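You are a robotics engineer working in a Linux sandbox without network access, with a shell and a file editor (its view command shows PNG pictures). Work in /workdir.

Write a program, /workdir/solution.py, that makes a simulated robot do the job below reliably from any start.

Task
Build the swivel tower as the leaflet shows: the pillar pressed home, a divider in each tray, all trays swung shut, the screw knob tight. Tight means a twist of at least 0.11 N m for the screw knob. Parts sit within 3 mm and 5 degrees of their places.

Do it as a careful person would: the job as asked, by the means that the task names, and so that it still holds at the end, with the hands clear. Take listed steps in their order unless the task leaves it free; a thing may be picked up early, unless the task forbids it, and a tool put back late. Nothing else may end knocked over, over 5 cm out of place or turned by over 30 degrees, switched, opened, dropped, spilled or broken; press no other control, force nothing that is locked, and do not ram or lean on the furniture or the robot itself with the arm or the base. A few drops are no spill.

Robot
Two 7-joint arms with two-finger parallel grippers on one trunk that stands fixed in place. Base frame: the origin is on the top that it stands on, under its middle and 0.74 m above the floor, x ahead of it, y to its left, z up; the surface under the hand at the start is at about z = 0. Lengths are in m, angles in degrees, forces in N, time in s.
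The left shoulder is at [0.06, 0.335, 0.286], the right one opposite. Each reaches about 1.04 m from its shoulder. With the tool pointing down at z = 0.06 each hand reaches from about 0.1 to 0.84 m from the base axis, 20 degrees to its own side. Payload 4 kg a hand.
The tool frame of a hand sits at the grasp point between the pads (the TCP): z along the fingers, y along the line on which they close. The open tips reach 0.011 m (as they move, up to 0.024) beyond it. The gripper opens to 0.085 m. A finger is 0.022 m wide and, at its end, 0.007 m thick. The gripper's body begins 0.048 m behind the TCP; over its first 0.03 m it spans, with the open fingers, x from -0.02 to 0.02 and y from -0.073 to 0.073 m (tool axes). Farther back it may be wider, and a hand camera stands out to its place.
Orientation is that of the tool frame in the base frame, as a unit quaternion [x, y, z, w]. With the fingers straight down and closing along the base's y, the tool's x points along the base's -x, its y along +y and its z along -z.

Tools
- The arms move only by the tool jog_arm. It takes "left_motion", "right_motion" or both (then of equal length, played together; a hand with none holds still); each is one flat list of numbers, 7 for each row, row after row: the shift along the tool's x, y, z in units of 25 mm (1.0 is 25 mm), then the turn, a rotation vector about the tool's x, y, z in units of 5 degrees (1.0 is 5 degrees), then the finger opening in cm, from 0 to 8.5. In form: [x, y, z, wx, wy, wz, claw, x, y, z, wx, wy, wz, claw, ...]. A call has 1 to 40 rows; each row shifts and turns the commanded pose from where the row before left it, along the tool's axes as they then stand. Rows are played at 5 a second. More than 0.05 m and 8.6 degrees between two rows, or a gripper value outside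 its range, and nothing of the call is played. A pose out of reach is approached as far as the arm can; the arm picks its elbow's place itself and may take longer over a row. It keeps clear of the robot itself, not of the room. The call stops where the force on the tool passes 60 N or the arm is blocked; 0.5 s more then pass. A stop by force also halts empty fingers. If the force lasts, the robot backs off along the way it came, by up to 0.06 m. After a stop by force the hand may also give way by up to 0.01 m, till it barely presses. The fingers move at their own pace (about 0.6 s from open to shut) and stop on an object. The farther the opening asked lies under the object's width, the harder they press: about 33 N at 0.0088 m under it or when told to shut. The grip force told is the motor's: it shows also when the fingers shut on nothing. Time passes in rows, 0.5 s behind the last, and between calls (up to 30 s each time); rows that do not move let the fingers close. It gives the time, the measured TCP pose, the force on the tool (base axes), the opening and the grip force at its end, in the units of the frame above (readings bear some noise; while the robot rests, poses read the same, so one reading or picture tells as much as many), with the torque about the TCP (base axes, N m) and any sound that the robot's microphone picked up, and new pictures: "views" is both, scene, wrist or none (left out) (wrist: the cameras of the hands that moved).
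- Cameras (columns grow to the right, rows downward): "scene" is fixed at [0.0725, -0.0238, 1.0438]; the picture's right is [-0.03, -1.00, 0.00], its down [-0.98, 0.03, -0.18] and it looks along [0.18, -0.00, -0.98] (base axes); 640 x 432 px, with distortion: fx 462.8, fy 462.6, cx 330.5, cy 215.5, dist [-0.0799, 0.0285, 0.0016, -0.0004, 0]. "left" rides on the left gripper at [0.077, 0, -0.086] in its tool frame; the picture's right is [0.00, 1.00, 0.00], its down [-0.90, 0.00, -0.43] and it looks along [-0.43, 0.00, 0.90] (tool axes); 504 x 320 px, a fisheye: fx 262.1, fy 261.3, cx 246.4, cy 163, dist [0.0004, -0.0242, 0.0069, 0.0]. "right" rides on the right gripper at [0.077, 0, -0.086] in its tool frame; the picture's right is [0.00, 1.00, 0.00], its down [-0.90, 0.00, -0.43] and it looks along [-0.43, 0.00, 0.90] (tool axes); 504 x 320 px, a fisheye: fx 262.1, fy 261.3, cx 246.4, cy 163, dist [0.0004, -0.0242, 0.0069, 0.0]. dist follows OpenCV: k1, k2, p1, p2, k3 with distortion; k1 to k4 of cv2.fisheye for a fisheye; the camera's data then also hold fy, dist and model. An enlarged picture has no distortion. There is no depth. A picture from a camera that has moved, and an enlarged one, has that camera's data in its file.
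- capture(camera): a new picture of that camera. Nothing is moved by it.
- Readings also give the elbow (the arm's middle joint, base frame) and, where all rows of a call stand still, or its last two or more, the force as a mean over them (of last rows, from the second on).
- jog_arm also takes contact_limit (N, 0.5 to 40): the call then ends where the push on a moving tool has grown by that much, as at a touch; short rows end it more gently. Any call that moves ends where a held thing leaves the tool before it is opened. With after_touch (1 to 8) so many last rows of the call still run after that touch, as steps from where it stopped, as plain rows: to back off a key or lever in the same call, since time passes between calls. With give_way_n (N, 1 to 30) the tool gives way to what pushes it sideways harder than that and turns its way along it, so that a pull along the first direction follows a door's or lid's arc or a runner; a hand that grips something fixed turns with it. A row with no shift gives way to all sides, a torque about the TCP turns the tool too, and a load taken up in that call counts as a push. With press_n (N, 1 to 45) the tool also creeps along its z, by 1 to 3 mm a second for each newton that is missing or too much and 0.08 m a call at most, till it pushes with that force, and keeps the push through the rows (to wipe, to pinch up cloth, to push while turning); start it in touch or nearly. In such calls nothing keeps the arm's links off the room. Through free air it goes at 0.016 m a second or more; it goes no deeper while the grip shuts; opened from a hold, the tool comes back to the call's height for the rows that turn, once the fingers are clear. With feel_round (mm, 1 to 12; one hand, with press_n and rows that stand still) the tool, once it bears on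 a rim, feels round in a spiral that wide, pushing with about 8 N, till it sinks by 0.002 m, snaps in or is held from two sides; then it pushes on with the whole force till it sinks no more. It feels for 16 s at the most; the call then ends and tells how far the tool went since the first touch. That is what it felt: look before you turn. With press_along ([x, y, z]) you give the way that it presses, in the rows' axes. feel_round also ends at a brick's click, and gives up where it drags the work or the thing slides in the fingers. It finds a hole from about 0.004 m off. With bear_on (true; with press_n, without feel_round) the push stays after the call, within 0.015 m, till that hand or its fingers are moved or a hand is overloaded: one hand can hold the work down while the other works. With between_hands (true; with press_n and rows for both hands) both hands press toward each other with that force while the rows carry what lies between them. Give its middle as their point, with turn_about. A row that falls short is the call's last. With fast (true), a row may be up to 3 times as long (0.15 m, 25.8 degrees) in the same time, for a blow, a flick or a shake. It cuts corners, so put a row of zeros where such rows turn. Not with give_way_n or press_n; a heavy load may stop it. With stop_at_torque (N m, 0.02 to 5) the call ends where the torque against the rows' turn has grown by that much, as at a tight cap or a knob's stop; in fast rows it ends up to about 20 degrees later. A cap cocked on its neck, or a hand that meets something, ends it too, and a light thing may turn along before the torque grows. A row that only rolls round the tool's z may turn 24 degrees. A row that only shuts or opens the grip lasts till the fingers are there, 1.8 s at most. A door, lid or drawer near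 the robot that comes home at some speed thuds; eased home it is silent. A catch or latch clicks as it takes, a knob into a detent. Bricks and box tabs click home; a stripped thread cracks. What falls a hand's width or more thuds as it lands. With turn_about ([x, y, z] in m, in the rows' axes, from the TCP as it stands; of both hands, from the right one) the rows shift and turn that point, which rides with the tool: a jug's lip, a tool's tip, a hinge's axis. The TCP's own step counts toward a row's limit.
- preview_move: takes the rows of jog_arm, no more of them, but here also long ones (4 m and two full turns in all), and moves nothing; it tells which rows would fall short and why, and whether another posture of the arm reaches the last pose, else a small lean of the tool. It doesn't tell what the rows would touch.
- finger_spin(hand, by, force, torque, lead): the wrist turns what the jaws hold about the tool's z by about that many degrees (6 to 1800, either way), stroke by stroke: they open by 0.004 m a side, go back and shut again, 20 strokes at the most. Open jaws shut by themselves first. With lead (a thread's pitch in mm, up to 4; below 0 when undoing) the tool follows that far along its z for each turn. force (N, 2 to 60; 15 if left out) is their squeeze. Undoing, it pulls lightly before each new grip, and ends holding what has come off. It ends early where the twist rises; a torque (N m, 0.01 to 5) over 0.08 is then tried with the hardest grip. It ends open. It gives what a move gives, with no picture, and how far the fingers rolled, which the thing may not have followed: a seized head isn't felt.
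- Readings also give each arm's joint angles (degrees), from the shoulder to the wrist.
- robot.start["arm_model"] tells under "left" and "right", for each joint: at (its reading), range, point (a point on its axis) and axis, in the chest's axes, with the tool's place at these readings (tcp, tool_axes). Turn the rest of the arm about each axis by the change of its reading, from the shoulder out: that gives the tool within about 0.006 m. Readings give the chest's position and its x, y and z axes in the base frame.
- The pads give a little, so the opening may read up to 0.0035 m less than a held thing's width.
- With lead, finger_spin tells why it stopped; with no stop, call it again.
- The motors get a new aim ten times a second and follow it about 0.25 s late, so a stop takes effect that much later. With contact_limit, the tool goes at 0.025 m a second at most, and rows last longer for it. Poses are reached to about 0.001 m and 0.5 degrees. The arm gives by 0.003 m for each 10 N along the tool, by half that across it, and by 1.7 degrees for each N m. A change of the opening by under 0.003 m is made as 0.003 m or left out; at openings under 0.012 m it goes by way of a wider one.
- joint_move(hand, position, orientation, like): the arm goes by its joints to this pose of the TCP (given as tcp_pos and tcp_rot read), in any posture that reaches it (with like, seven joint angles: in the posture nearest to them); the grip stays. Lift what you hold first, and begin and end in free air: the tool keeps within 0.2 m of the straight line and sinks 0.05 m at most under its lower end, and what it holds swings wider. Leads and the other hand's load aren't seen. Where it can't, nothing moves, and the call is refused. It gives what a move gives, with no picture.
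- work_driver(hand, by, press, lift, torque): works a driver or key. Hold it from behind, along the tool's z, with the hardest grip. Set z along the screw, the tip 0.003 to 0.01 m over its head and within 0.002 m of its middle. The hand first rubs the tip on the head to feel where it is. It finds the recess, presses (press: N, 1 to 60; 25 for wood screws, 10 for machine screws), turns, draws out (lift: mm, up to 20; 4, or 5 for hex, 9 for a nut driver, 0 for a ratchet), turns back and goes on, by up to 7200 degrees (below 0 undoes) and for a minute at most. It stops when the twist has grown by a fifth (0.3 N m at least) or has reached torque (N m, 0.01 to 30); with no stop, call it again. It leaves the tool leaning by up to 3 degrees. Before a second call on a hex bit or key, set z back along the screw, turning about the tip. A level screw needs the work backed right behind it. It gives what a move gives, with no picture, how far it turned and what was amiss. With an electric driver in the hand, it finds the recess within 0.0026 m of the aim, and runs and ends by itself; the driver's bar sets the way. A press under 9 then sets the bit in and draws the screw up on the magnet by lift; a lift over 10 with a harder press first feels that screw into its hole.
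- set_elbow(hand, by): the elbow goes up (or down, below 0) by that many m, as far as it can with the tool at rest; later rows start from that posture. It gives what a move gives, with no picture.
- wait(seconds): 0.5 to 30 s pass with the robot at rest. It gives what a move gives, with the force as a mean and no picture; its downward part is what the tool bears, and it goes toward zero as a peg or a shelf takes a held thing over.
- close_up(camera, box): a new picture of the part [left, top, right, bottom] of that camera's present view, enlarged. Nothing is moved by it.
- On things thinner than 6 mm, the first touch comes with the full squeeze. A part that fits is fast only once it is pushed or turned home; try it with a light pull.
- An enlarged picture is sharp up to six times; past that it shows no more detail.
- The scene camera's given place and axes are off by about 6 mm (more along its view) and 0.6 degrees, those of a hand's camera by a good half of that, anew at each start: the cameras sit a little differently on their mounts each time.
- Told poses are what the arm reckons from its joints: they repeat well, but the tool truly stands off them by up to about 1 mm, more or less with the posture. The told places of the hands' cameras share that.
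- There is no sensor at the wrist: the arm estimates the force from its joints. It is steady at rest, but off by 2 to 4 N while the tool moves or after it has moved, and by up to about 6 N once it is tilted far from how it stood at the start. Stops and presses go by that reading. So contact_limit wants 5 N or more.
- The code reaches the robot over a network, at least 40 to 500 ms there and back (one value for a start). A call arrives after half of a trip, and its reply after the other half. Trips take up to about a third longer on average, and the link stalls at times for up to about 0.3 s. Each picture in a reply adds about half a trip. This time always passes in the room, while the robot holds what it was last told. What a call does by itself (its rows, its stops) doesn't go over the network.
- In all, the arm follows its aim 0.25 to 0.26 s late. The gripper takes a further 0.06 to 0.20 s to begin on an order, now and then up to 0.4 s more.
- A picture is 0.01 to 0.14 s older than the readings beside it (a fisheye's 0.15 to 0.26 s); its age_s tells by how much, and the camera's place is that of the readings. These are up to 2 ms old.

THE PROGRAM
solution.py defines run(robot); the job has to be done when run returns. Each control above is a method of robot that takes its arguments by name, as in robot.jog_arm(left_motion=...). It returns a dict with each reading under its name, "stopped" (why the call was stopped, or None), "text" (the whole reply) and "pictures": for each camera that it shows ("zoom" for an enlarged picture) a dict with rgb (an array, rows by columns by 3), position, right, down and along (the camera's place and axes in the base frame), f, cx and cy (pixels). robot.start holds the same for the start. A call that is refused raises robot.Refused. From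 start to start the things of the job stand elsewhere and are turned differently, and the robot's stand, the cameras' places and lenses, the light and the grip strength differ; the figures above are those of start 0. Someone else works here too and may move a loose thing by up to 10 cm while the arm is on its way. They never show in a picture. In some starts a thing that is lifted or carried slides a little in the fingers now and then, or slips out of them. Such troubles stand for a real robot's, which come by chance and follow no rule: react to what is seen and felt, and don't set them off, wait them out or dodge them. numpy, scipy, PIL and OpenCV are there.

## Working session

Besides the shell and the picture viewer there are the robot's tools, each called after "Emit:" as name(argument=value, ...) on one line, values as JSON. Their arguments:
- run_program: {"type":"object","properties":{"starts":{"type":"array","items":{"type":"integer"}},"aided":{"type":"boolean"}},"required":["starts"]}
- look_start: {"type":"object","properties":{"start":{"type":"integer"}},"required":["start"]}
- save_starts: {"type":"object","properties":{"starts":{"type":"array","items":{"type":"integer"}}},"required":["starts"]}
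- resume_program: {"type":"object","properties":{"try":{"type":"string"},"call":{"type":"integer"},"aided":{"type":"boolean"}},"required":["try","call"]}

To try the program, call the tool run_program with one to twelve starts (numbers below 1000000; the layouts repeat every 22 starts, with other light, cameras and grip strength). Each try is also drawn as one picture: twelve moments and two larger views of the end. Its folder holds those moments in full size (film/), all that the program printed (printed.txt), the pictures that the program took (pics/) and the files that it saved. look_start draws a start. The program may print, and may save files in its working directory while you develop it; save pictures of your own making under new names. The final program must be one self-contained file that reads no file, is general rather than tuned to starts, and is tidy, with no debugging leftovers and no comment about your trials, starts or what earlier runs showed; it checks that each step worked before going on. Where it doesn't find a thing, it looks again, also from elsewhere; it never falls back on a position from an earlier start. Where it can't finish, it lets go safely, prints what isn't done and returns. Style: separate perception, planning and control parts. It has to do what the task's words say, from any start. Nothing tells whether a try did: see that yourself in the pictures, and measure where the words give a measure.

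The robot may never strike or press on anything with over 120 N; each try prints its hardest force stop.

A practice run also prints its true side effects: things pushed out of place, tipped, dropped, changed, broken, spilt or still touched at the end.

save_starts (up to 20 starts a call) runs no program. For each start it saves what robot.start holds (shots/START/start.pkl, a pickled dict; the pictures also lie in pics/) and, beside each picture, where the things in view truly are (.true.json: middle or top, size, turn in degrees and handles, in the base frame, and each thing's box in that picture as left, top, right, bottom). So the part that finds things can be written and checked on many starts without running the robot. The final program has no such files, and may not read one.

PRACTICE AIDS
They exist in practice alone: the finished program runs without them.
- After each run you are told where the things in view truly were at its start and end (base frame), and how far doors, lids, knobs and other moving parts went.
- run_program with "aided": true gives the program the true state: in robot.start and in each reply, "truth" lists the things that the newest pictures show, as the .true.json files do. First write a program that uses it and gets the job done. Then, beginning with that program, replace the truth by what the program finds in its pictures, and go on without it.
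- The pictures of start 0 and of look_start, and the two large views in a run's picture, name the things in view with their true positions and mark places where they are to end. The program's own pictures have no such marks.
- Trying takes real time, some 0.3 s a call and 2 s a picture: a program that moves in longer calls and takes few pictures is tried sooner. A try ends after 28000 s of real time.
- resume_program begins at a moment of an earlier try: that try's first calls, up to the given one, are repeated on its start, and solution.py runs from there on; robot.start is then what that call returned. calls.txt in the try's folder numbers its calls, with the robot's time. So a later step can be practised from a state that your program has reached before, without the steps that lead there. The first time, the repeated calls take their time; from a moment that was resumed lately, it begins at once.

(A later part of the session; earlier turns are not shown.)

```bash
cd /workdir; cat src/50_control* ; sed -n 1,330p src/60_job*
```

```text
# ======================================================================================
# Control
# ======================================================================================

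class Arm:
    """One arm with its gripper and its camera."""
    WIDE, TOUCH, HARDEST_TWIST = 85 * MM, 7, 0.4

    def __init__(self, robot, side):
        self.robot, self.side = robot, side
        start = robot.start
        chest = shift(*start["chest position"])
        chest[:3, :3] = np.array(start["chest axes"]).T
        self.chain, self.heard = Chain(start["arm_model"][side], chest), ""
        self.read(start)
        self.aim, self.claw = self.pose, self.WIDE
        self.lens, self.mount = start["pictures"][side], Mount()
        self.eye = inv(self.pose) @ told_pose(self.lens)

    def read(self, reply):
        side = self.side
        self.pose = shift(*reply[f"{side}_tcp_pos"])
        self.pose[:3, :3] = Rotation.from_quat(reply[f"{side}_tcp_rot"]).as_matrix()
        self.joints, self.gap = np.radians(reply[f"{side}_joint angles"]), reply[f"{side}_finger_gap"]
        self.elbow = np.array(reply[f"{side}_elbow"])
        self.heard += str(reply.get("heard", ""))
        return reply

    def balls(self):
        return self.chain.balls([self.pose], self.elbow[None])

    def rows(self, poses):
        """The flat list of rows that leads from the present aim through some poses."""
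        steps = np.array([step_between(a, b) for a, b in zip([self.aim, *poses], poses)])
        return np.c_[steps[:, :3] / 0.025, np.degrees(steps[:, 3:]) / 5,
                     np.full(len(poses), self.claw * 100)].ravel().tolist()

    def note(self, reply, aim):
        """Takes in the reply to rows that led to `aim`; tells why they fell short, if they did."""
        self.read(reply)
        short = reply["stopped"] or ("out of reach" if "out of reach" in reply["text"] else None)
        self.aim = self.pose if short else aim
        return short

    def play(self, poses, **options):
        """Plays rows through some poses; gives the last reply and why they fell short, if so."""
        for first in range(0, len(poses), 40):
            part = poses[first:first + 40]
            reply = self.robot.jog_arm(**{f"{self.side}_motion": self.rows(part)}, **options)
            short = self.note(reply, part[-1])
            if short:
                break
        return reply, short

    def trim(self):
        """In free air the tool rests within a step of its aim, which keeps the aim known."""
        off = np.clip(self.aim[:3, 3] - self.pose[:3, 3], -0.65 * MM, 0.65 * MM)
        twist = np.clip(rotation_vector(self.aim @ inv(self.pose)), -0.005, 0.005)
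        self.aim = turn(twist) @ self.pose
        self.aim[:3, 3] = self.pose[:3, 3] + off

    def follow(self, poses):
        """Goes through free air and comes to rest."""
        short = self.play([*poses, poses[-1]])[1]
        if short:
            raise Trouble(f"the {self.side} arm fell short: {short}")
        self.trim()

    def take(self, route):
        for way, joints in route.legs:
            if joints is None:
                self.follow(way)
            else:
                self.swing(way, joints)

    def swing(self, pose, joints):
        """Goes to a pose by the joints."""
        try:
            reply = self.robot.joint_move(
                hand=self.side, position=pose[:3, 3].tolist(), like=np.degrees(joints).tolist(),
                orientation=Rotation.from_matrix(pose[:3, :3]).as_quat().tolist())
        except self.robot.Refused:
            self.chain.refused.append(joints)
            raise
        short = self.note(reply, pose)
        if short:
            raise Trouble(f"the {self.side} arm fell short: {short}")
        self.trim()
        self.move(pose)

    def move(self, pose, step=0.048):
        self.follow(glide(self.aim, pose, step))

    def rise(self, height, step=0.02):
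        self.move(shift(z=height) @ self.aim, step)

    def feel(self, poses):
        """Goes through poses as far as the way is free; tells whether it touched something."""
        short = self.play(poses, contact_limit=self.TOUCH)[1]
        if short and "force" not in short:
            raise Trouble(f"the {self.side} arm fell short: {short}")
        return bool(short)

    def reach(self, pose, step=5 * MM):
        return self.feel(glide(self.aim, pose, step, 2))

    def press(self, force, seconds, **options):
        """Pushes straight down with a force."""
        along = (-self.pose[2, :3]).tolist()
        self.play([self.aim] * round(5 * seconds), press_n=force, press_along=along, **options)
        self.aim = self.pose

    def set_jaws(self, opening):
        self.claw = opening
        self.play([self.aim])

    def holds(self, grip):
        return self.claw == 0 and abs(self.gap - grip.width) < max(0.15 * grip.width, 2.2 * MM)

    def twist(self, axis, angle, force):
        """Presses down and turns clockwise round an upright axis; tells if the torque stopped it."""
        angles = np.linspace(0, angle, int(np.ceil(angle / 8)) + 1)
        poses = [axis @ turn_z(-angle) @ inv(axis) @ self.aim for angle in (0, *angles)]
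        short = self.play(poses, press_n=force, stop_at_torque=self.HARDEST_TWIST)[1]
        self.aim = self.pose
        if short and "torque" not in short:
            raise Trouble(f"the {self.side} arm fell short: {short}")
        return bool(short)

    def roll_to(self, roll):
        """Rolls the tool on the spot, the way that the last joint allows."""
        angle = roll - self.chain.roll(self.aim)
        shares = np.linspace(0, 1, int(abs(angle) / 20) + 2)[1:]
        self.follow([self.aim @ turn_z(share * angle) for share in shares])

    def camera(self, pose):
        """The hand's camera as it would stand with the tool at a pose."""
        return Camera(self.lens, pose @ self.eye, self.mount, hand_at(pose, self.gap))

    def view(self, picture):
        return View(picture, self.mount, hand_at(self.pose, self.gap))

    def glance(self):
        return self.view(self.robot.capture(camera=self.side)["pictures"][self.side])

    def close_up(self, points, margin=12):
        """An enlarged view of some points."""
        camera = self.camera(self.pose)
        pixels = np.clip(camera.project(points)[0], 0, camera.size)
        middle = (pixels.min(0) + pixels.max(0)) / 2
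        half = np.maximum(np.ptp(pixels, axis=0) / 2 + margin, 42)
        corners = np.clip([middle - half, middle + half], 0, camera.size).astype(int)
        reply = self.robot.close_up(camera=self.side, box=corners.ravel().tolist())
        return self.view(reply["pictures"]["zoom"])


def follow_together(robot, paths):
    """Plays a path for each of both arms at the same time and brings them to rest."""
    count = max(len(poses) for poses in paths.values()) + 1
    paths = {arm: poses + poses[-1:] * (count - len(poses)) for arm, poses in paths.items()}
    for first in range(0, count, 40):
        parts = {arm: poses[first:first + 40] for arm, poses in paths.items()}
        reply = robot.jog_arm(**{f"{arm.side}_motion": arm.rows(part) for arm, part in parts.items()})
        if any([arm.note(reply, part[-1]) for arm, part in parts.items()]):
            return
    for arm in paths:
        arm.trim()


# ======================================================================================
# The job
# ======================================================================================

@dataclass
class Hold:
    """A part in a hand."""
    arm: Arm
    shape: Shape
    grip: Grip          # as it was planned
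    tool: np.ndarray    # the tool's pose in the part's frame, as last measured
    failures: int = 0

    @property
    def body(self):
        return Body(self.shape, self.arm.pose @ inv(self.tool))


class Job:
    """Works through the leaflet, looking before and checking after each step."""
    ATTEMPTS = 10
    CARRY = STUD_TOP + 25 * MM    # above this height a part is clear of the tower
    SETTLE = 4.5 * MM             # fingers may meet what a part lies on this far above their goal
    THREAD_ANGLE = 360 * (THREAD_START - THREAD_END) / THREAD_PITCH
    DITHER = ((0, 0), (0, 0), (0, 0), (1, 0), (-1, 0), (0, 1), (0, -1))    # mm, fit after fit

    def __init__(self, robot):
        self.robot, self.steps = robot, leaflet()
        self.arms = {side: Arm(robot, side) for side in ("left", "right")}
        self.planner = Planner({side: arm.chain for side, arm in self.arms.items()})
        self.scene, self.hold, self.working = Scene(), None, None
        self.step, self.dither, self.troubles = self.steps[0], None, (Trouble, robot.Refused)
        self.last_seen, self.pressed, self.screwed = {}, False, 0.0

    def run(self):
        try:
            self.survey()
            for step in self.steps:
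                self.persist(step, self.add)
            self.persist(self.steps[-1], self.tighten)
            print("The tower is built.")
        except (Defeat, *self.troubles) as trouble:
            missing = [step.name for step in self.steps if step.name not in self.scene.built]
            print(f"Stopped, as {trouble}. Not done: {', '.join([*missing, 'tightening'])}.")
        self.withdraw()

    def persist(self, step, action):
        """Tries an action until it works, backing off after each failure."""
        self.step, self.dither, self.planner.shunned = step, itertools.cycle(self.DITHER), []
        for _ in range(self.ATTEMPTS):
            try:
                return action(step)
            except self.troubles as trouble:
                print(f"{step.name}: {trouble}")
            with contextlib.suppress(*self.troubles):
                self.back_off(step)
        raise Defeat(f"the {step.name} would not go into its place")

    def add(self, step):
        """Adds a part to the tower."""
        if self.hold and (self.hold.failures > 1 or self.hold.grip not in step.kind.grips):
            self.put_away(step)
        if not self.hold:
            self.fetch(step)
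        if self.hold:
            self.fit(step, self.align(step) @ spot_at(*next(self.dither), 0))
            if not self.look_at_seat(step):
                raise Trouble("it is not seen in its place")
        if step.name not in self.scene.built:
            raise Trouble("it does not sit right")

    # Finding things -------------------------------------------------------------------

    def survey(self):
        """Looks over the bench with both hands, and learns how their cameras sit."""
        arms = list(self.arms.values())
        views = [arm.view(arm.lens) for arm in arms]
        paths, way = {}, {arm: np.copysign(1, arm.chain.roll(arm.pose)) for arm in arms}
        for arm in arms:
            out = np.array([0.31, arm.pose[1, 3]]) - arm.chain.shoulder[:2]
            out[0] = max(out[0], np.sqrt(max(0.3 ** 2 - out[1] ** 2, 0)))
            spot = arm.chain.upright([*arm.chain.shoulder[:2] + out, 0.37], 120 * way[arm])
            paths[arm] = glide(arm.aim, spot)
        for _ in range(3):
            follow_together(self.robot, paths)
            views += [arm.glance() for arm in arms]
            paths = {arm: [arm.aim @ turn_z(-way[arm] * angle) for angle in range(20, 121, 20)]
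                     for arm in arms}
        for arm in arms:
            pictures = [view.picture for view in views if view.mount is arm.mount]
            calibrate_on_pads(pictures, arm.eye, arm.mount, arm.gap)
        sides = [view.pose[1, 3] for view in views]
        region, mounts = [(-0.06, min(sides) - 0.25), (0.72, max(sides) + 0.35)], [a.mount for a in arms]
        refine(Finder(views, region).rims(), views, (6, 6, 0, 0, 0, 0), mounts=mounts,
               doubts=(3, 2, 1.2, 0.7, 0.4))
        finder, scene = Finder(views, region), self.scene
        middle = shift(0.35, np.mean(sides))
        found = {name: finder.find(name) or self.look_for(name, middle)
                 for name in ("foot", "pillar", "rack")}
        scene.foot, stand = found["foot"].pose, found["pillar"].pose
        scene.fixed["stand"] = Body(STAND, stand)
        scene.loose["pillar"] = Body(PILLAR, stand @ shift(z=STAND_TOP))
        scene.set_rack(found["rack"], [s.name for s in self.steps if s.kind is DIVIDER_KIND])
        self.planner.set_bench(scene.bench())
        for step in self.steps:
            self.last_seen[step.name] = middle
            body = step.name not in scene.loose and finder.find(step.name)
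            if body:
                scene.loose[step.name] = body

    def recognise(self, name, views, near, reach):
        """A thing that some views show within `reach` of a place, or None."""
        solids = self.scene.solids(name) if name != "foot" else self.scene.on_table()
        region = [near[:2, 3] - reach - 0.07, near[:2, 3] + reach + 0.07]
        finder = Finder(views, region, solids + self.load())
        if name == "foot" and self.scene.foot is not None:
            return finder.foot(self.scene.tower().shape)
        return finder.find(name)

    def look_round(self, spot, points=None):
        """Views from above a place with the hand rolled three ways; of some points, close ones."""
        point = np.clip(spot[0, 3], 0.22, 0.44), spot[1, 3], 0.32
        arms = [self.hold.arm] if self.hold else self.arms.values()
        arm = min(arms, key=lambda arm: arm.chain.strain(arm.chain.upright(point, 0))
                  + 0.5 * (arm is not self.working))
        way, views = np.copysign(1, arm.chain.roll(arm.pose)), []
        for roll in (110, 0, -110):
            route = self.route(arm, arm.chain.upright(point, way * roll))
            if route:
                self.take(arm, route)
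                views.append(arm.glance() if points is None else arm.close_up(points, 20))
        return views

    def look_for(self, name, near):
        """Looks for the foot, the stand or the rack."""
        for spot in lookouts(near, 0.25)[:12]:
            views = self.look_round(spot)
            body = views and self.recognise(name, views, spot, 0.22)
            if body:
                return body
        raise Defeat(f"the {name} is nowhere to be seen")

    def search(self, step):
        """Finds a part however it lies, starting where it was last seen."""
        name, shape, scene = step.name, step.kind.shape, self.scene
        if (self.working and apart(self.working.pose, scene.seat(step)) < 0.06
                and apart(self.last_seen[name], scene.seat(step)) < 0.015
                and self.look_at_seat(step)):
            return
        for spot in lookouts(self.last_seen[name], 0.16)[:40]:
            views = self.look_round(spot, place(spot, arc(125, 20)[:, :3]))
            guess = len(views) > 1 and scene.stray(name, shape, views, spot, 0.12)
            if guess:
                spot = guess.pose @ shape.middle()
                views = self.look_round(spot, guess.skin())
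                body = len(views) > 1 and scene.stray(name, shape, views, spot, 0.08, [guess.pose])
                if body:
                    return self.note(step, body)
        raise Defeat(f"the {name} is nowhere to be seen")

    def note(self, step, body):
        """Notes a part as built if it sits in its place, and else as loose."""
        scene = self.scene
        offs = (inv(scene.foot @ step.seat @ turn_z(angle)) @ body.pose for angle in step.kind.turns)
        off = min(offs, key=lambda off: abs(yaw_of(off)))
        if (self.pressed and norm(off[:3, 3]) < step.kind.leeway and tilt_of(off) < 3.5
                and abs(yaw_of(off)) < 8):
            angle = yaw_of(off) if step.kind is TRAY_KIND else 0
            scene.built[step.name] = Body(body.shape, swung(angle) @ step.seat)
            scene.loose.pop(step.name, None)
        else:
            scene.loose[step.name] = body

    def look_again(self, arm, step):
        """Finds a part anew from just above it; tells whether it is about where it was."""
        name, before = step.name, self.scene.loose.pop(step.name)
        self.last_seen[name] = before.pose
        body, solids = Body(before.shape, before.pose), self.scene.solids()
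        view = arm.close_up(before.skin(), 25)
        if (step.kind is DIVIDER_KIND and tilt_of(body.pose) < 45
                and fit_divider(body, view, solids, (4, 9, 0, 0, 0, 2.4)) > 0.25):
            there = True
            count_crests([body], [view])
        elif has_fallen(before.pose) or step.kind is DIVIDER_KIND:
            body.pose = before.pose
            there = has_fallen(before.pose) and fit_fallen(name, body, view, solids)
        elif step.kind.turns == ANY_TURN:
            there = fit_on_table(body, [view], solids, 7, 0) > 0.5
        else:
            there = fit_turnable(body, [view], solids) > 0.6
        if not there:
            movable = step.kind in (TRAY_KIND, LID_KIND, KNOB_KIND) and not has_fallen(before.pose)
            body = movable and self.recognise(name, [arm.glance()], before.pose, 0.11)
        if body:
            self.scene.loose[name] = body
        return there and norm(rotation_vector(inv(before.pose) @ body.pose)) < np.radians(8)

    # Getting about --------------------------------------------------------------------

    def load(self):
        """The solids of the part that is held."""
        return self.hold.body.solids() if self.hold else []

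    def postures(self):
        return {side: (arm.joints, arm.aim) for side, arm in self.arms.items()}

    def obstacles(self, arm):
        """The things on the table, and the other hand if that holds a part."""
        if self.hold and self.hold.arm is not arm:
            return self.scene.solids() + self.load() + hand_at(self.hold.arm.pose, self.hold.arm.gap)
        return self.scene.solids()

    def route(self, arm, pose, dip=0.0):
        hold = self.hold
        load = place(inv(hold.tool), hold.shape.skin()) if hold and hold.arm is arm else ()
        return self.planner.route(arm.side, arm.joints, arm.aim, pose, self.obstacles(arm), load, dip)

    def take(self, arm, route):
        self.make_room(arm, route.balls, 0.02)
        self.working = arm
        arm.take(route)

    def travel(self, arm, *poses, dip=0.0):
        """Goes to the first of some poses to which there is a free way."""
        route = next(filter(None, (self.route(arm, pose, dip) for pose in poses)), None)
        if route is None:
            raise Trouble(f"the {arm.side} arm has no free way")
        self.take(arm, route)

    def make_room(self, arm, balls, margin):
        """Moves the other arm away if it is idle and near the room that this one needs."""
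        other = self.arms[opposite(arm.side)]
        if ball_gap(balls, other.balls()) < margin:
            idle = not (self.hold and self.hold.arm is other)
            route = idle and self.planner.parking(other.side, other.joints, other.aim,
                                                  self.obstacles(other), balls, arm.balls())
            if route:
                other.take(route)
            elif ball_gap(balls, other.balls()) < 0:
                raise Trouble(f"the {other.side} arm cannot get out of the way")

    def watch(self, arm, pose, body):
        """Goes to the pose near a given one from which the camera sees the most of a body."""
        load = [solid.moved(inv(arm.pose)) for solid in self.load()]
        site = Site(pose, self.scene.solids(), 0)

        def loss(spot):
            camera = arm.camera(spot)
            eye = place(inv(body.pose), camera.pose[:3, 3])
            points = place(body.pose, body.shape.samples(eye)[:, :3])
            seen = camera.visible(points, body.solids() + [solid.moved(spot) for solid in load])
            return (apart(spot, pose) - seen.mean()
                    + 0.05 * min(self.planner.effort(arm.side, site, spot, arm.gap), 20))

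        back, aside = (unit(pose[:3, k] * [-1, -1, 0]) for k in (0, 1))
        spots = sorted((shift(*x * back + y * aside) @ pose
                        for x in (0, 0.035, 0.07) for y in (0, 0.04, -0.04)), key=loss)
        self.travel(arm, *spots[:3], pose)

    # Fetching a part ------------------------------------------------------------------

    def seat_site(self, step):
        return Site(self.scene.seat(step), self.scene.solids(step.name), step.lift)

    def plan(self, step):
        """How to take a part, and whether it can go straight to its seat in that grip."""
        kind, planner, arms, seat = step.kind, self.planner, self.postures(), self.seat_site(step)
        pose = self.scene.loose[step.name].pose
        source = Site(shift(z=self.SETTLE * has_fallen(pose)) @ pose, seat.things, planner.HOVER)
        fitting = [] if kind is KNOB_KIND and has_fallen(pose) else kind.grips
        direct = planner.transfer(kind, source, seat, arms, planner.picks(source, arms, fitting))
        if direct and (direct.cost < 4 or kind in (PILLAR_KIND, DIVIDER_KIND)):
            return direct, True
        picks = planner.picks(source, arms, kind.grips + kind.spare)
        cost, first = planner.relay(kind, source, planner.stops(kind, seat.things, seat, arms), arms,
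                                    [pick for pick in picks if pick.grip.lean < 60])
        if direct and direct.cost < cost + 1:
            return direct, True
        first = first or planner.transfer(kind, source, None, arms, picks)
        if first is None:
            del self.scene.loose[step.name]
            self.last_seen[step.name] = pose
            raise Trouble("no hand can get at it")
        return first, False

    def fetch(self, step):
        """Takes a part in a grip that suits its seat, unless it turns out to sit there."""
        for _ in range(6):
            if step.name not in self.scene.loose:
                self.search(step)
            if step.name in self.scene.built:
                return
            transfer, direct = self.plan(step)
            arm, grip = self.arms[transfer.side], transfer.grip
            self.make_room(arm, transfer.balls, 0.09)
            arm.claw = grip.opening
            low = self.scene.loose[step.name].pose @ grip.pose
            self.travel(arm, shift(z=self.planner.HOVER) @ low, dip=self.planner.HOVER)
            if self.look_again(arm, step):
                self.pick_up(arm, step, grip)
                if direct:
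                    return
                self.put_away(step)
        raise Trouble("it keeps getting away")

    def close_on(self, arm, body, grip, way):
        """Closes a hand on a part, coming in against a direction; gives the hold."""
        goal = body.pose @ grip.pose
        arm.move(shift(*0.022 * way) @ goal)
        if arm.reach(goal) and norm((arm.pose - goal)[:3, 3]) > self.SETTLE:
            self.planner.shunned.append(goal)
            raise Trouble("the fingers met something on their way")
        arm.set_jaws(0)
        if not arm.holds(grip):
            self.planner.shunned.append(goal)
            raise Trouble(f"the fingers closed to {arm.gap / MM:.1f} mm")
        return Hold(arm, body.shape, grip, inv(body.pose) @ arm.aim)

    def pick_up(self, arm, step, grip):
        body = self.scene.loose[step.name]
        self.hold = self.close_on(arm, body, grip, way_out(body.pose @ grip.pose))
        del self.scene.loose[step.name]
        on_tower = apart(body.pose, self.scene.foot) < 0.06
        arm.reach(shift(z=max(0.016, on_tower * (step.entry - body.pose[2, 3]))) @ arm.aim)
        arm.rise(0.03)
        self.check_hold()

    def check_hold(self):
```

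```bash
cd /workdir; sed -n 330,670p src/60_job*
```

```text
    def check_hold(self):
        if not self.hold.arm.holds(self.hold.grip):
            raise Trouble("it is not held as it should be")

    def measure_hold(self, step, *points):
        """Looks closely at the held part; gives its pose, or None, and the view."""
        hold = self.hold
        shape = hold.shape if hold.grip in step.kind.grips else LOOKS[hold.shape].shape
        pivot = hold.tool @ shift(z=finger_reach(hold.grip.width) - 5 * MM)
        body = Body(shape, hold.body.pose, pivot)
        view = hold.arm.close_up(np.vstack([body.skin(), *points]))
        return body.pose if fit_in_hand(body, view) else None, view

    def update_hold(self, step):
        """Notes how the held part sits in the fingers now, if that shows; gives that grip."""
        hold, pose = self.hold, self.measure_hold(step)[0]
        if pose is not None:
            hold.tool = inv(pose) @ hold.arm.pose
        return replace(hold.grip, pose=hold.tool)

    def put_away(self, step, passes=3):
        """Stands the held part on the table, if need be after passing it from hand to hand.

        Where that cannot be done, the part is laid down as it is.
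        """
        kind, planner, things = step.kind, self.planner, self.scene.solids()
        stops = planner.stops(kind, things, self.seat_site(step), self.postures())
        while True:
            side, grip = self.hold.arm.side, self.update_hold(step)
            poses = planner.landings(kind, side, grip, stops)[:10]
            way = (not poses and passes > 0 and self.hold.failures < 3
                   and planner.handover(kind, side, grip, stops, self.postures(), things))
            if not way:
                return self.set_down(step, poses + planner.layings(kind, side, grip, things))
            self.hand_over(step, way)
            passes -= 1

    def hand_over(self, step, way):
        """Passes the held part to the other hand."""
        hold, giver, taker = self.hold, self.hold.arm, self.arms[way.side]
        back = shift(z=-self.planner.STANDOFF)
        self.travel(giver, way.target @ hold.tool)
        taker.claw = way.grip.opening
        self.travel(taker, way.target @ way.grip.pose @ back)
        self.update_hold(step)
        try:
            self.hold = self.close_on(taker, hold.body, way.grip, -taker.aim[:3, 2])
        finally:
            idle, grip = (taker, way.grip) if self.hold is hold else (giver, hold.grip)
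            idle.set_jaws(grip.opening)
            idle.move(idle.aim @ back, 0.02)
        self.check_hold()
        self.make_room(taker, taker.balls(), 0.12)

    def set_down(self, step, poses):
        """Puts the held part down at the first of some poses to which there is a free way."""
        hold, arm = self.hold, self.hold.arm
        self.travel(arm, *(shift(z=0.03) @ pose @ hold.tool for pose in poses), dip=0.03)
        pose = shift(z=-0.03) @ arm.aim @ inv(hold.tool)
        arm.reach(shift(z=-MM) @ pose @ hold.tool, 4 * MM)
        self.release(step)
        self.scene.loose[step.name] = tidied(Body(hold.shape, pose))

    def release(self, step):
        hold = self.hold
        self.last_seen[step.name], self.hold = hold.body.pose, None
        hold.arm.set_jaws(hold.grip.width + 9 * MM)
        hold.arm.rise(0.03, 0.01)

    # Fitting a part -------------------------------------------------------------------

    def over_seat(self, step):
        """The tool's pose with the held part on its seat, turned as is easiest."""
        arm, site = self.hold.arm, self.seat_site(step)
        poses = [site.pose @ turn_z(angle) @ self.hold.tool for angle in step.kind.turns]
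        roll, weight = (-75, 1 / 60) if step.kind is KNOB_KIND else (arm.chain.roll(arm.aim), 1 / 600)
        efforts = [self.planner.effort(arm.side, site, pose, self.hold.grip.opening)
                   + weight * abs(arm.chain.roll(pose) - roll) for pose in poses]
        if min(efforts) == np.inf:
            self.put_away(step)
            raise Trouble("its place is out of reach with this grip")
        return poses[int(np.argmin(efforts))]

    def sight_tower(self, step):
        """Brings the held part above the tower and finds the tower there; gives the view."""
        arm, scene = self.hold.arm, self.scene
        for _ in range(3):
            high = shift(z=self.CARRY - step.seat[2, 3]) @ self.over_seat(step)
            self.watch(arm, high, scene.tower())
            self.check_hold()
            view, noted = arm.glance(), scene.foot
            view.cover += self.load()
            scene.track(view)
            if scene.refit([view], [], (0, 0, 0.05)) > 0.42:
                return view
            scene.foot = noted
            moved = self.recognise("foot", [view], noted, 0.11) or self.look_for("foot", noted)
            scene.foot = levelled(moved.pose)
        raise Trouble("the tower is not plainly seen")

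    def has_tipped(self, step):
        """Whether the held part has been tipped in the fingers by what it met."""
        pose = self.measure_hold(step)[0]
        return pose is None or tilt_of(self.hold.tool @ inv(self.hold.arm.pose) @ pose) > 3

    def align(self, step):
        """Measures the held part against the tower; gives the tool's pose that seats it."""
        hold, arm, scene = self.hold, self.hold.arm, self.scene
        overview = self.sight_tower(step)
        seat = self.over_seat(step)
        spin = inv(scene.seat(step)) @ seat @ inv(hold.tool)
        self.travel(arm, shift(z=step.lift + 3 * MM) @ seat, dip=step.lift + 3 * MM)
        pose, view = self.measure_hold(step, place(scene.seat(step), (0, 0, step.lift - 0.015)))
        if pose is None:
            raise Trouble("it is not plainly seen in the hand")
        hold.tool = inv(pose) @ arm.pose
        view.cover += self.load()
        scene.refit([overview, view], [], (*step.seat[:2, 3], step.entry))
        return scene.seat(step) @ spin @ hold.tool

    def fit(self, step, seat):
        """Brings the held part to its seat; `seat` is the tool's pose there."""
        {PILLAR_KIND: self.press_pillar, TRAY_KIND: self.thread_tray, LID_KIND: self.lower_lid,
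         DIVIDER_KIND: self.slot_divider, KNOB_KIND: self.start_knob}[step.kind](step, seat)

    @staticmethod
    def poise(arm, pose):
        """Holds the tool as exactly as can be at a pose in free air."""
        arm.move(pose)
        if norm(arm.aim[:3, 3] - pose[:3, 3]) > 0.3 * MM:
            arm.move(pose)

    def short_of(self, seat):
        """How far the tool stands above a pose."""
        return self.hold.arm.pose[2, 3] - seat[2, 3]

    def press_pillar(self, step, seat):
        arm = self.hold.arm
        self.poise(arm, shift(z=step.lift - 3 * MM) @ seat)
        arm.heard = ""
        arm.reach(shift(z=-MM) @ seat, 3 * MM)
        if self.short_of(seat) > 6 * MM:
            arm.press(20, 1, feel_round=4)
        for force in (26, 36):
            if "snap" not in arm.heard and self.short_of(seat) < 6 * MM:
                arm.press(force, 2.4)
        if "snap" not in arm.heard and self.short_of(seat) > 0:
            raise Trouble("it did not snap home")
        self.pressed = True
        self.release(step)

    def thread_tray(self, step, seat):
        """Lowers a tray down the rod, a little open, and swings it shut."""
        arm, frame = self.hold.arm, seat @ inv(self.hold.tool)

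        def at(angle, height):
            return frame @ swung(angle, height) @ self.hold.tool

        self.poise(arm, at(5, step.lift - 3 * MM))
        caught = arm.reach(at(5, ROD_SHOULDER - 13 * MM - step.seat[2, 3]), 3 * MM)
        if caught or self.has_tipped(step):
            raise Trouble("its sleeve caught on the rod")
        if arm.reach(at(5, MM)) and self.short_of(seat) > 3 * MM:
            raise Trouble("it stuck on the rod")
        arm.feel([at(angle, MM) for angle in (4, 3, 2, 1, 0)])
        self.release(step)

    def slot_divider(self, step, seat):
        """Puts a divider in with one end first, and swings its tray shut by it."""
        arm, site = self.hold.arm, self.seat_site(step)
        held = inv(site.pose) @ seat

        def at(x, z, tilt=0):
            return site.pose @ shift(x * MM, 0, z * MM) @ turn_y(tilt) @ held

        end = min((-1, 1), key=lambda end: 0.4 * end
                  + self.planner.crowding(at(0, 21, 4 * end), arm.gap, site.things))
        self.poise(arm, at(-1.8 * end, 27, 4 * end))
        way = [(-1.8, 24, 4), (-1.8, 21, 4), (-1.8, 21, 4), (0.9, 21, 4), (0.9, 21, 4),
               (0.9, 19.5, 2), (0.6, 17, 0), *((0, z, 0) for z in (14, 11, 8, 5, 2.5, 0.5))]
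        touched = arm.feel([at(x * end, z, tilt * end) for x, z, tilt in way])
        if touched and self.short_of(seat) < 16 * MM:
            touched = arm.reach(at(0, 0.5), 2.5 * MM)
        if (touched and self.short_of(seat) > 3 * MM) or self.has_tipped(step):
            raise Trouble("it met something above its place")
        shut = self.scene.foot @ swung(-0.4) @ step.seat @ shift(-0.7 * MM, 0, 0.5 * MM) @ held
        arm.reach(shut, MM)
        self.release(step)

    def lower_lid(self, step, seat):
        arm = self.hold.arm
        self.poise(arm, shift(z=step.lift - 3 * MM) @ seat)
        touched = arm.reach(shift(z=-0.5 * MM) @ seat, 2.5 * MM)
        if (touched and self.short_of(seat) > 3 * MM) or self.has_tipped(step):
            raise Trouble("it met something above its place")
        self.release(step)

    def start_knob(self, step, seat):
        """Sets the knob on its thread and gives it a first turn."""
        arm = self.hold.arm
        self.poise(arm, shift(z=step.lift - 3 * MM) @ seat)
        arm.reach(shift(z=-2 * MM) @ seat, 2 * MM)
        if self.short_of(seat) > 1.6 * MM:
            arm.press(8, 1, feel_round=3)
        if self.short_of(seat) > 1.6 * MM:
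            raise Trouble("it did not go onto its thread")
        angle = self.roll_range(arm)[1] - arm.chain.roll(arm.pose)
        self.screwed += angle
        try:
            arm.twist(levelled(arm.pose @ inv(self.hold.tool)), angle, 6)
        finally:
            self.release(step)

    def look_at_seat(self, step):
        """Looks for a part at its seat from the hand above it; tells whether it shows there."""
        arm, scene = self.working, self.scene
        left = yaw_of(inv(scene.seat(step)) @ self.last_seen[step.name])
        spin = turn_z(min(step.kind.turns, key=lambda angle: abs(wrap(angle - left))))
        high = raised(shift(z=0.02) @ arm.aim, self.CARRY + 0.02)
        for roll in (0, 60, -60):
            body = Body(step.kind.shape, scene.seat(step) @ spin)
            if step.name in scene.built or (roll and not self.route(arm, high @ turn_z(roll))):
                continue
            self.watch(arm, high @ turn_z(roll), body)
            view = arm.close_up(np.vstack([body.skin(), scene.tower().skin()]))
            scene.track(view, body.solids(), (0, -8) if step.kind is KNOB_KIND else (0,))
            scene.refit([view], body.solids(), step.seat[:3, 3])
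            body.pose, solids = scene.seat(step) @ spin, scene.tower().solids()
            if step.kind is DIVIDER_KIND:
                there = fit_divider(body, view, solids, (2, 3, 4, 0, 0, 4.8)) > 0.25
            else:
                there = fit_in_tower(body, [view], solids) > 0.45
            if there:
                self.note(step, body)
        return step.name in scene.built or step.name in scene.loose

    # Tightening the knob --------------------------------------------------------------

    def roll_range(self, arm):
        """How far the tool can roll each way over the knob; makes room for that."""
        *ends, balls = self.planner.roll_range(arm.side, arm.joints, arm.aim, TURNING_GRIP.opening,
                                               self.scene.solids("knob"))
        self.make_room(arm, balls, 0.02)
        return ends

    def over_knob(self, arm, roll, height=0.0):
        """The tool's pose round the knob, as far as that has been screwed down."""
        level = max(THREAD_START - THREAD_PITCH * self.screwed / 360, THREAD_END)
        seat = self.scene.foot @ ROD @ shift(z=level + height)
        return arm.chain.upright((seat @ TURNING_GRIP.pose)[:3, 3], roll)

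    def tighten(self, step):
        """Screws the knob down until the tower gives way, or the fingers slip in two grips."""
        if step.name not in self.scene.built:
            self.add(step)
        arm, firm = self.working, 0
        arm.claw = TURNING_GRIP.opening
        self.travel(arm, *(self.over_knob(arm, roll, 0.03) for roll in (0, -60, 60)), dip=0.03)
        arm.move(self.over_knob(arm, arm.chain.roll(arm.aim), 6 * MM))
        first, last = self.roll_range(arm)
        while firm < 1:
            if self.screwed > 1.6 * self.THREAD_ANGLE or last - first < 40:
                raise Trouble("it does not get tight")
            arm.roll_to(first)
            self.poise(arm, self.over_knob(arm, first))
            arm.set_jaws(0)
            if arm.gap < 12 * MM:
                del self.scene.built[step.name]
                self.screwed = 0.0
            if not arm.holds(TURNING_GRIP):
                raise Trouble(f"the fingers closed to {arm.gap / MM:.1f} mm")
            sign = self.stroke(arm, last)
            firm = sign and firm + sign
            arm.set_jaws(TURNING_GRIP.width + 12 * MM)
            arm.rise(9 * MM)

    def stroke(self, arm, last):
        """Turns the knob up to a roll, by small steps near the thread's end.

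        The hand presses down, which keeps the tower still against twice the twist that is asked
        for.  Gives 1 if the tower turned all the same, and a half if the fingers slipped and sank
        or the wrist felt a hard twist, which may have other causes than a tight knob.
        """
        scene = self.scene
        arm.press(12, 1.2)
        while (room := last - arm.chain.roll(arm.pose)) > 12:
            angle = min(room, max(self.THREAD_ANGLE - 50 - self.screwed, 16))
            start, noted = arm.pose, scene.foot
            stopped = arm.twist(levelled(start), angle, 12)
            self.screwed += arm.chain.roll(arm.pose) - arm.chain.roll(start)
            scene.track(arm.glance(), turns=range(0, -33, -8))
            print(f"stroke {angle:.0f} {self.screwed:.0f} sunk {(start[2, 3] - arm.pose[2, 3])/MM:.1f} tower {yaw_of(inv(noted) @ scene.foot):.1f} {stopped}")
            if yaw_of(inv(noted) @ scene.foot) < -3.5:
                return 1
            if stopped or start[2, 3] - arm.pose[2, 3] > (1.5 + angle / 120) * MM:
                return 0.5
        return 0

    # When something goes wrong --------------------------------------------------------

    def back_off(self, step):
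        """Lifts the working hand clear, with the part if it still has it."""
        hold = self.hold
        arm = hold.arm if hold else self.working
        if arm is None:
            return
        arm.play([arm.aim] * 2)
        if hold and arm.gap > 0.4 * hold.grip.width:
            hold.failures += 1
            height = self.CARRY - hold.body.pose[2, 3]
        else:
            if hold:
                self.last_seen[step.name], self.hold = hold.body.pose, None
            arm.set_jaws(max(arm.claw, arm.gap + 12 * MM if arm.claw == 0 else 0))
            height = min(0.05, self.CARRY + 0.05 - arm.pose[2, 3])
        if height > 0:
            arm.reach(shift(z=min(height, 0.03)) @ arm.aim)
            arm.rise(max(height - 0.03, 0))

    def withdraw(self):
        """Puts down what is held and takes the hands clear."""
        try:
            if self.hold:
                self.put_away(self.step, passes=0)
            for arm in self.arms.values():
                if arm.aim[2, 3] < 0.26:
                    arm.move(raised(arm.aim, 0.26))
        except self.troubles as trouble:
            print(f"While withdrawing: {trouble}")


def run(robot):
    Job(robot).run()
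```

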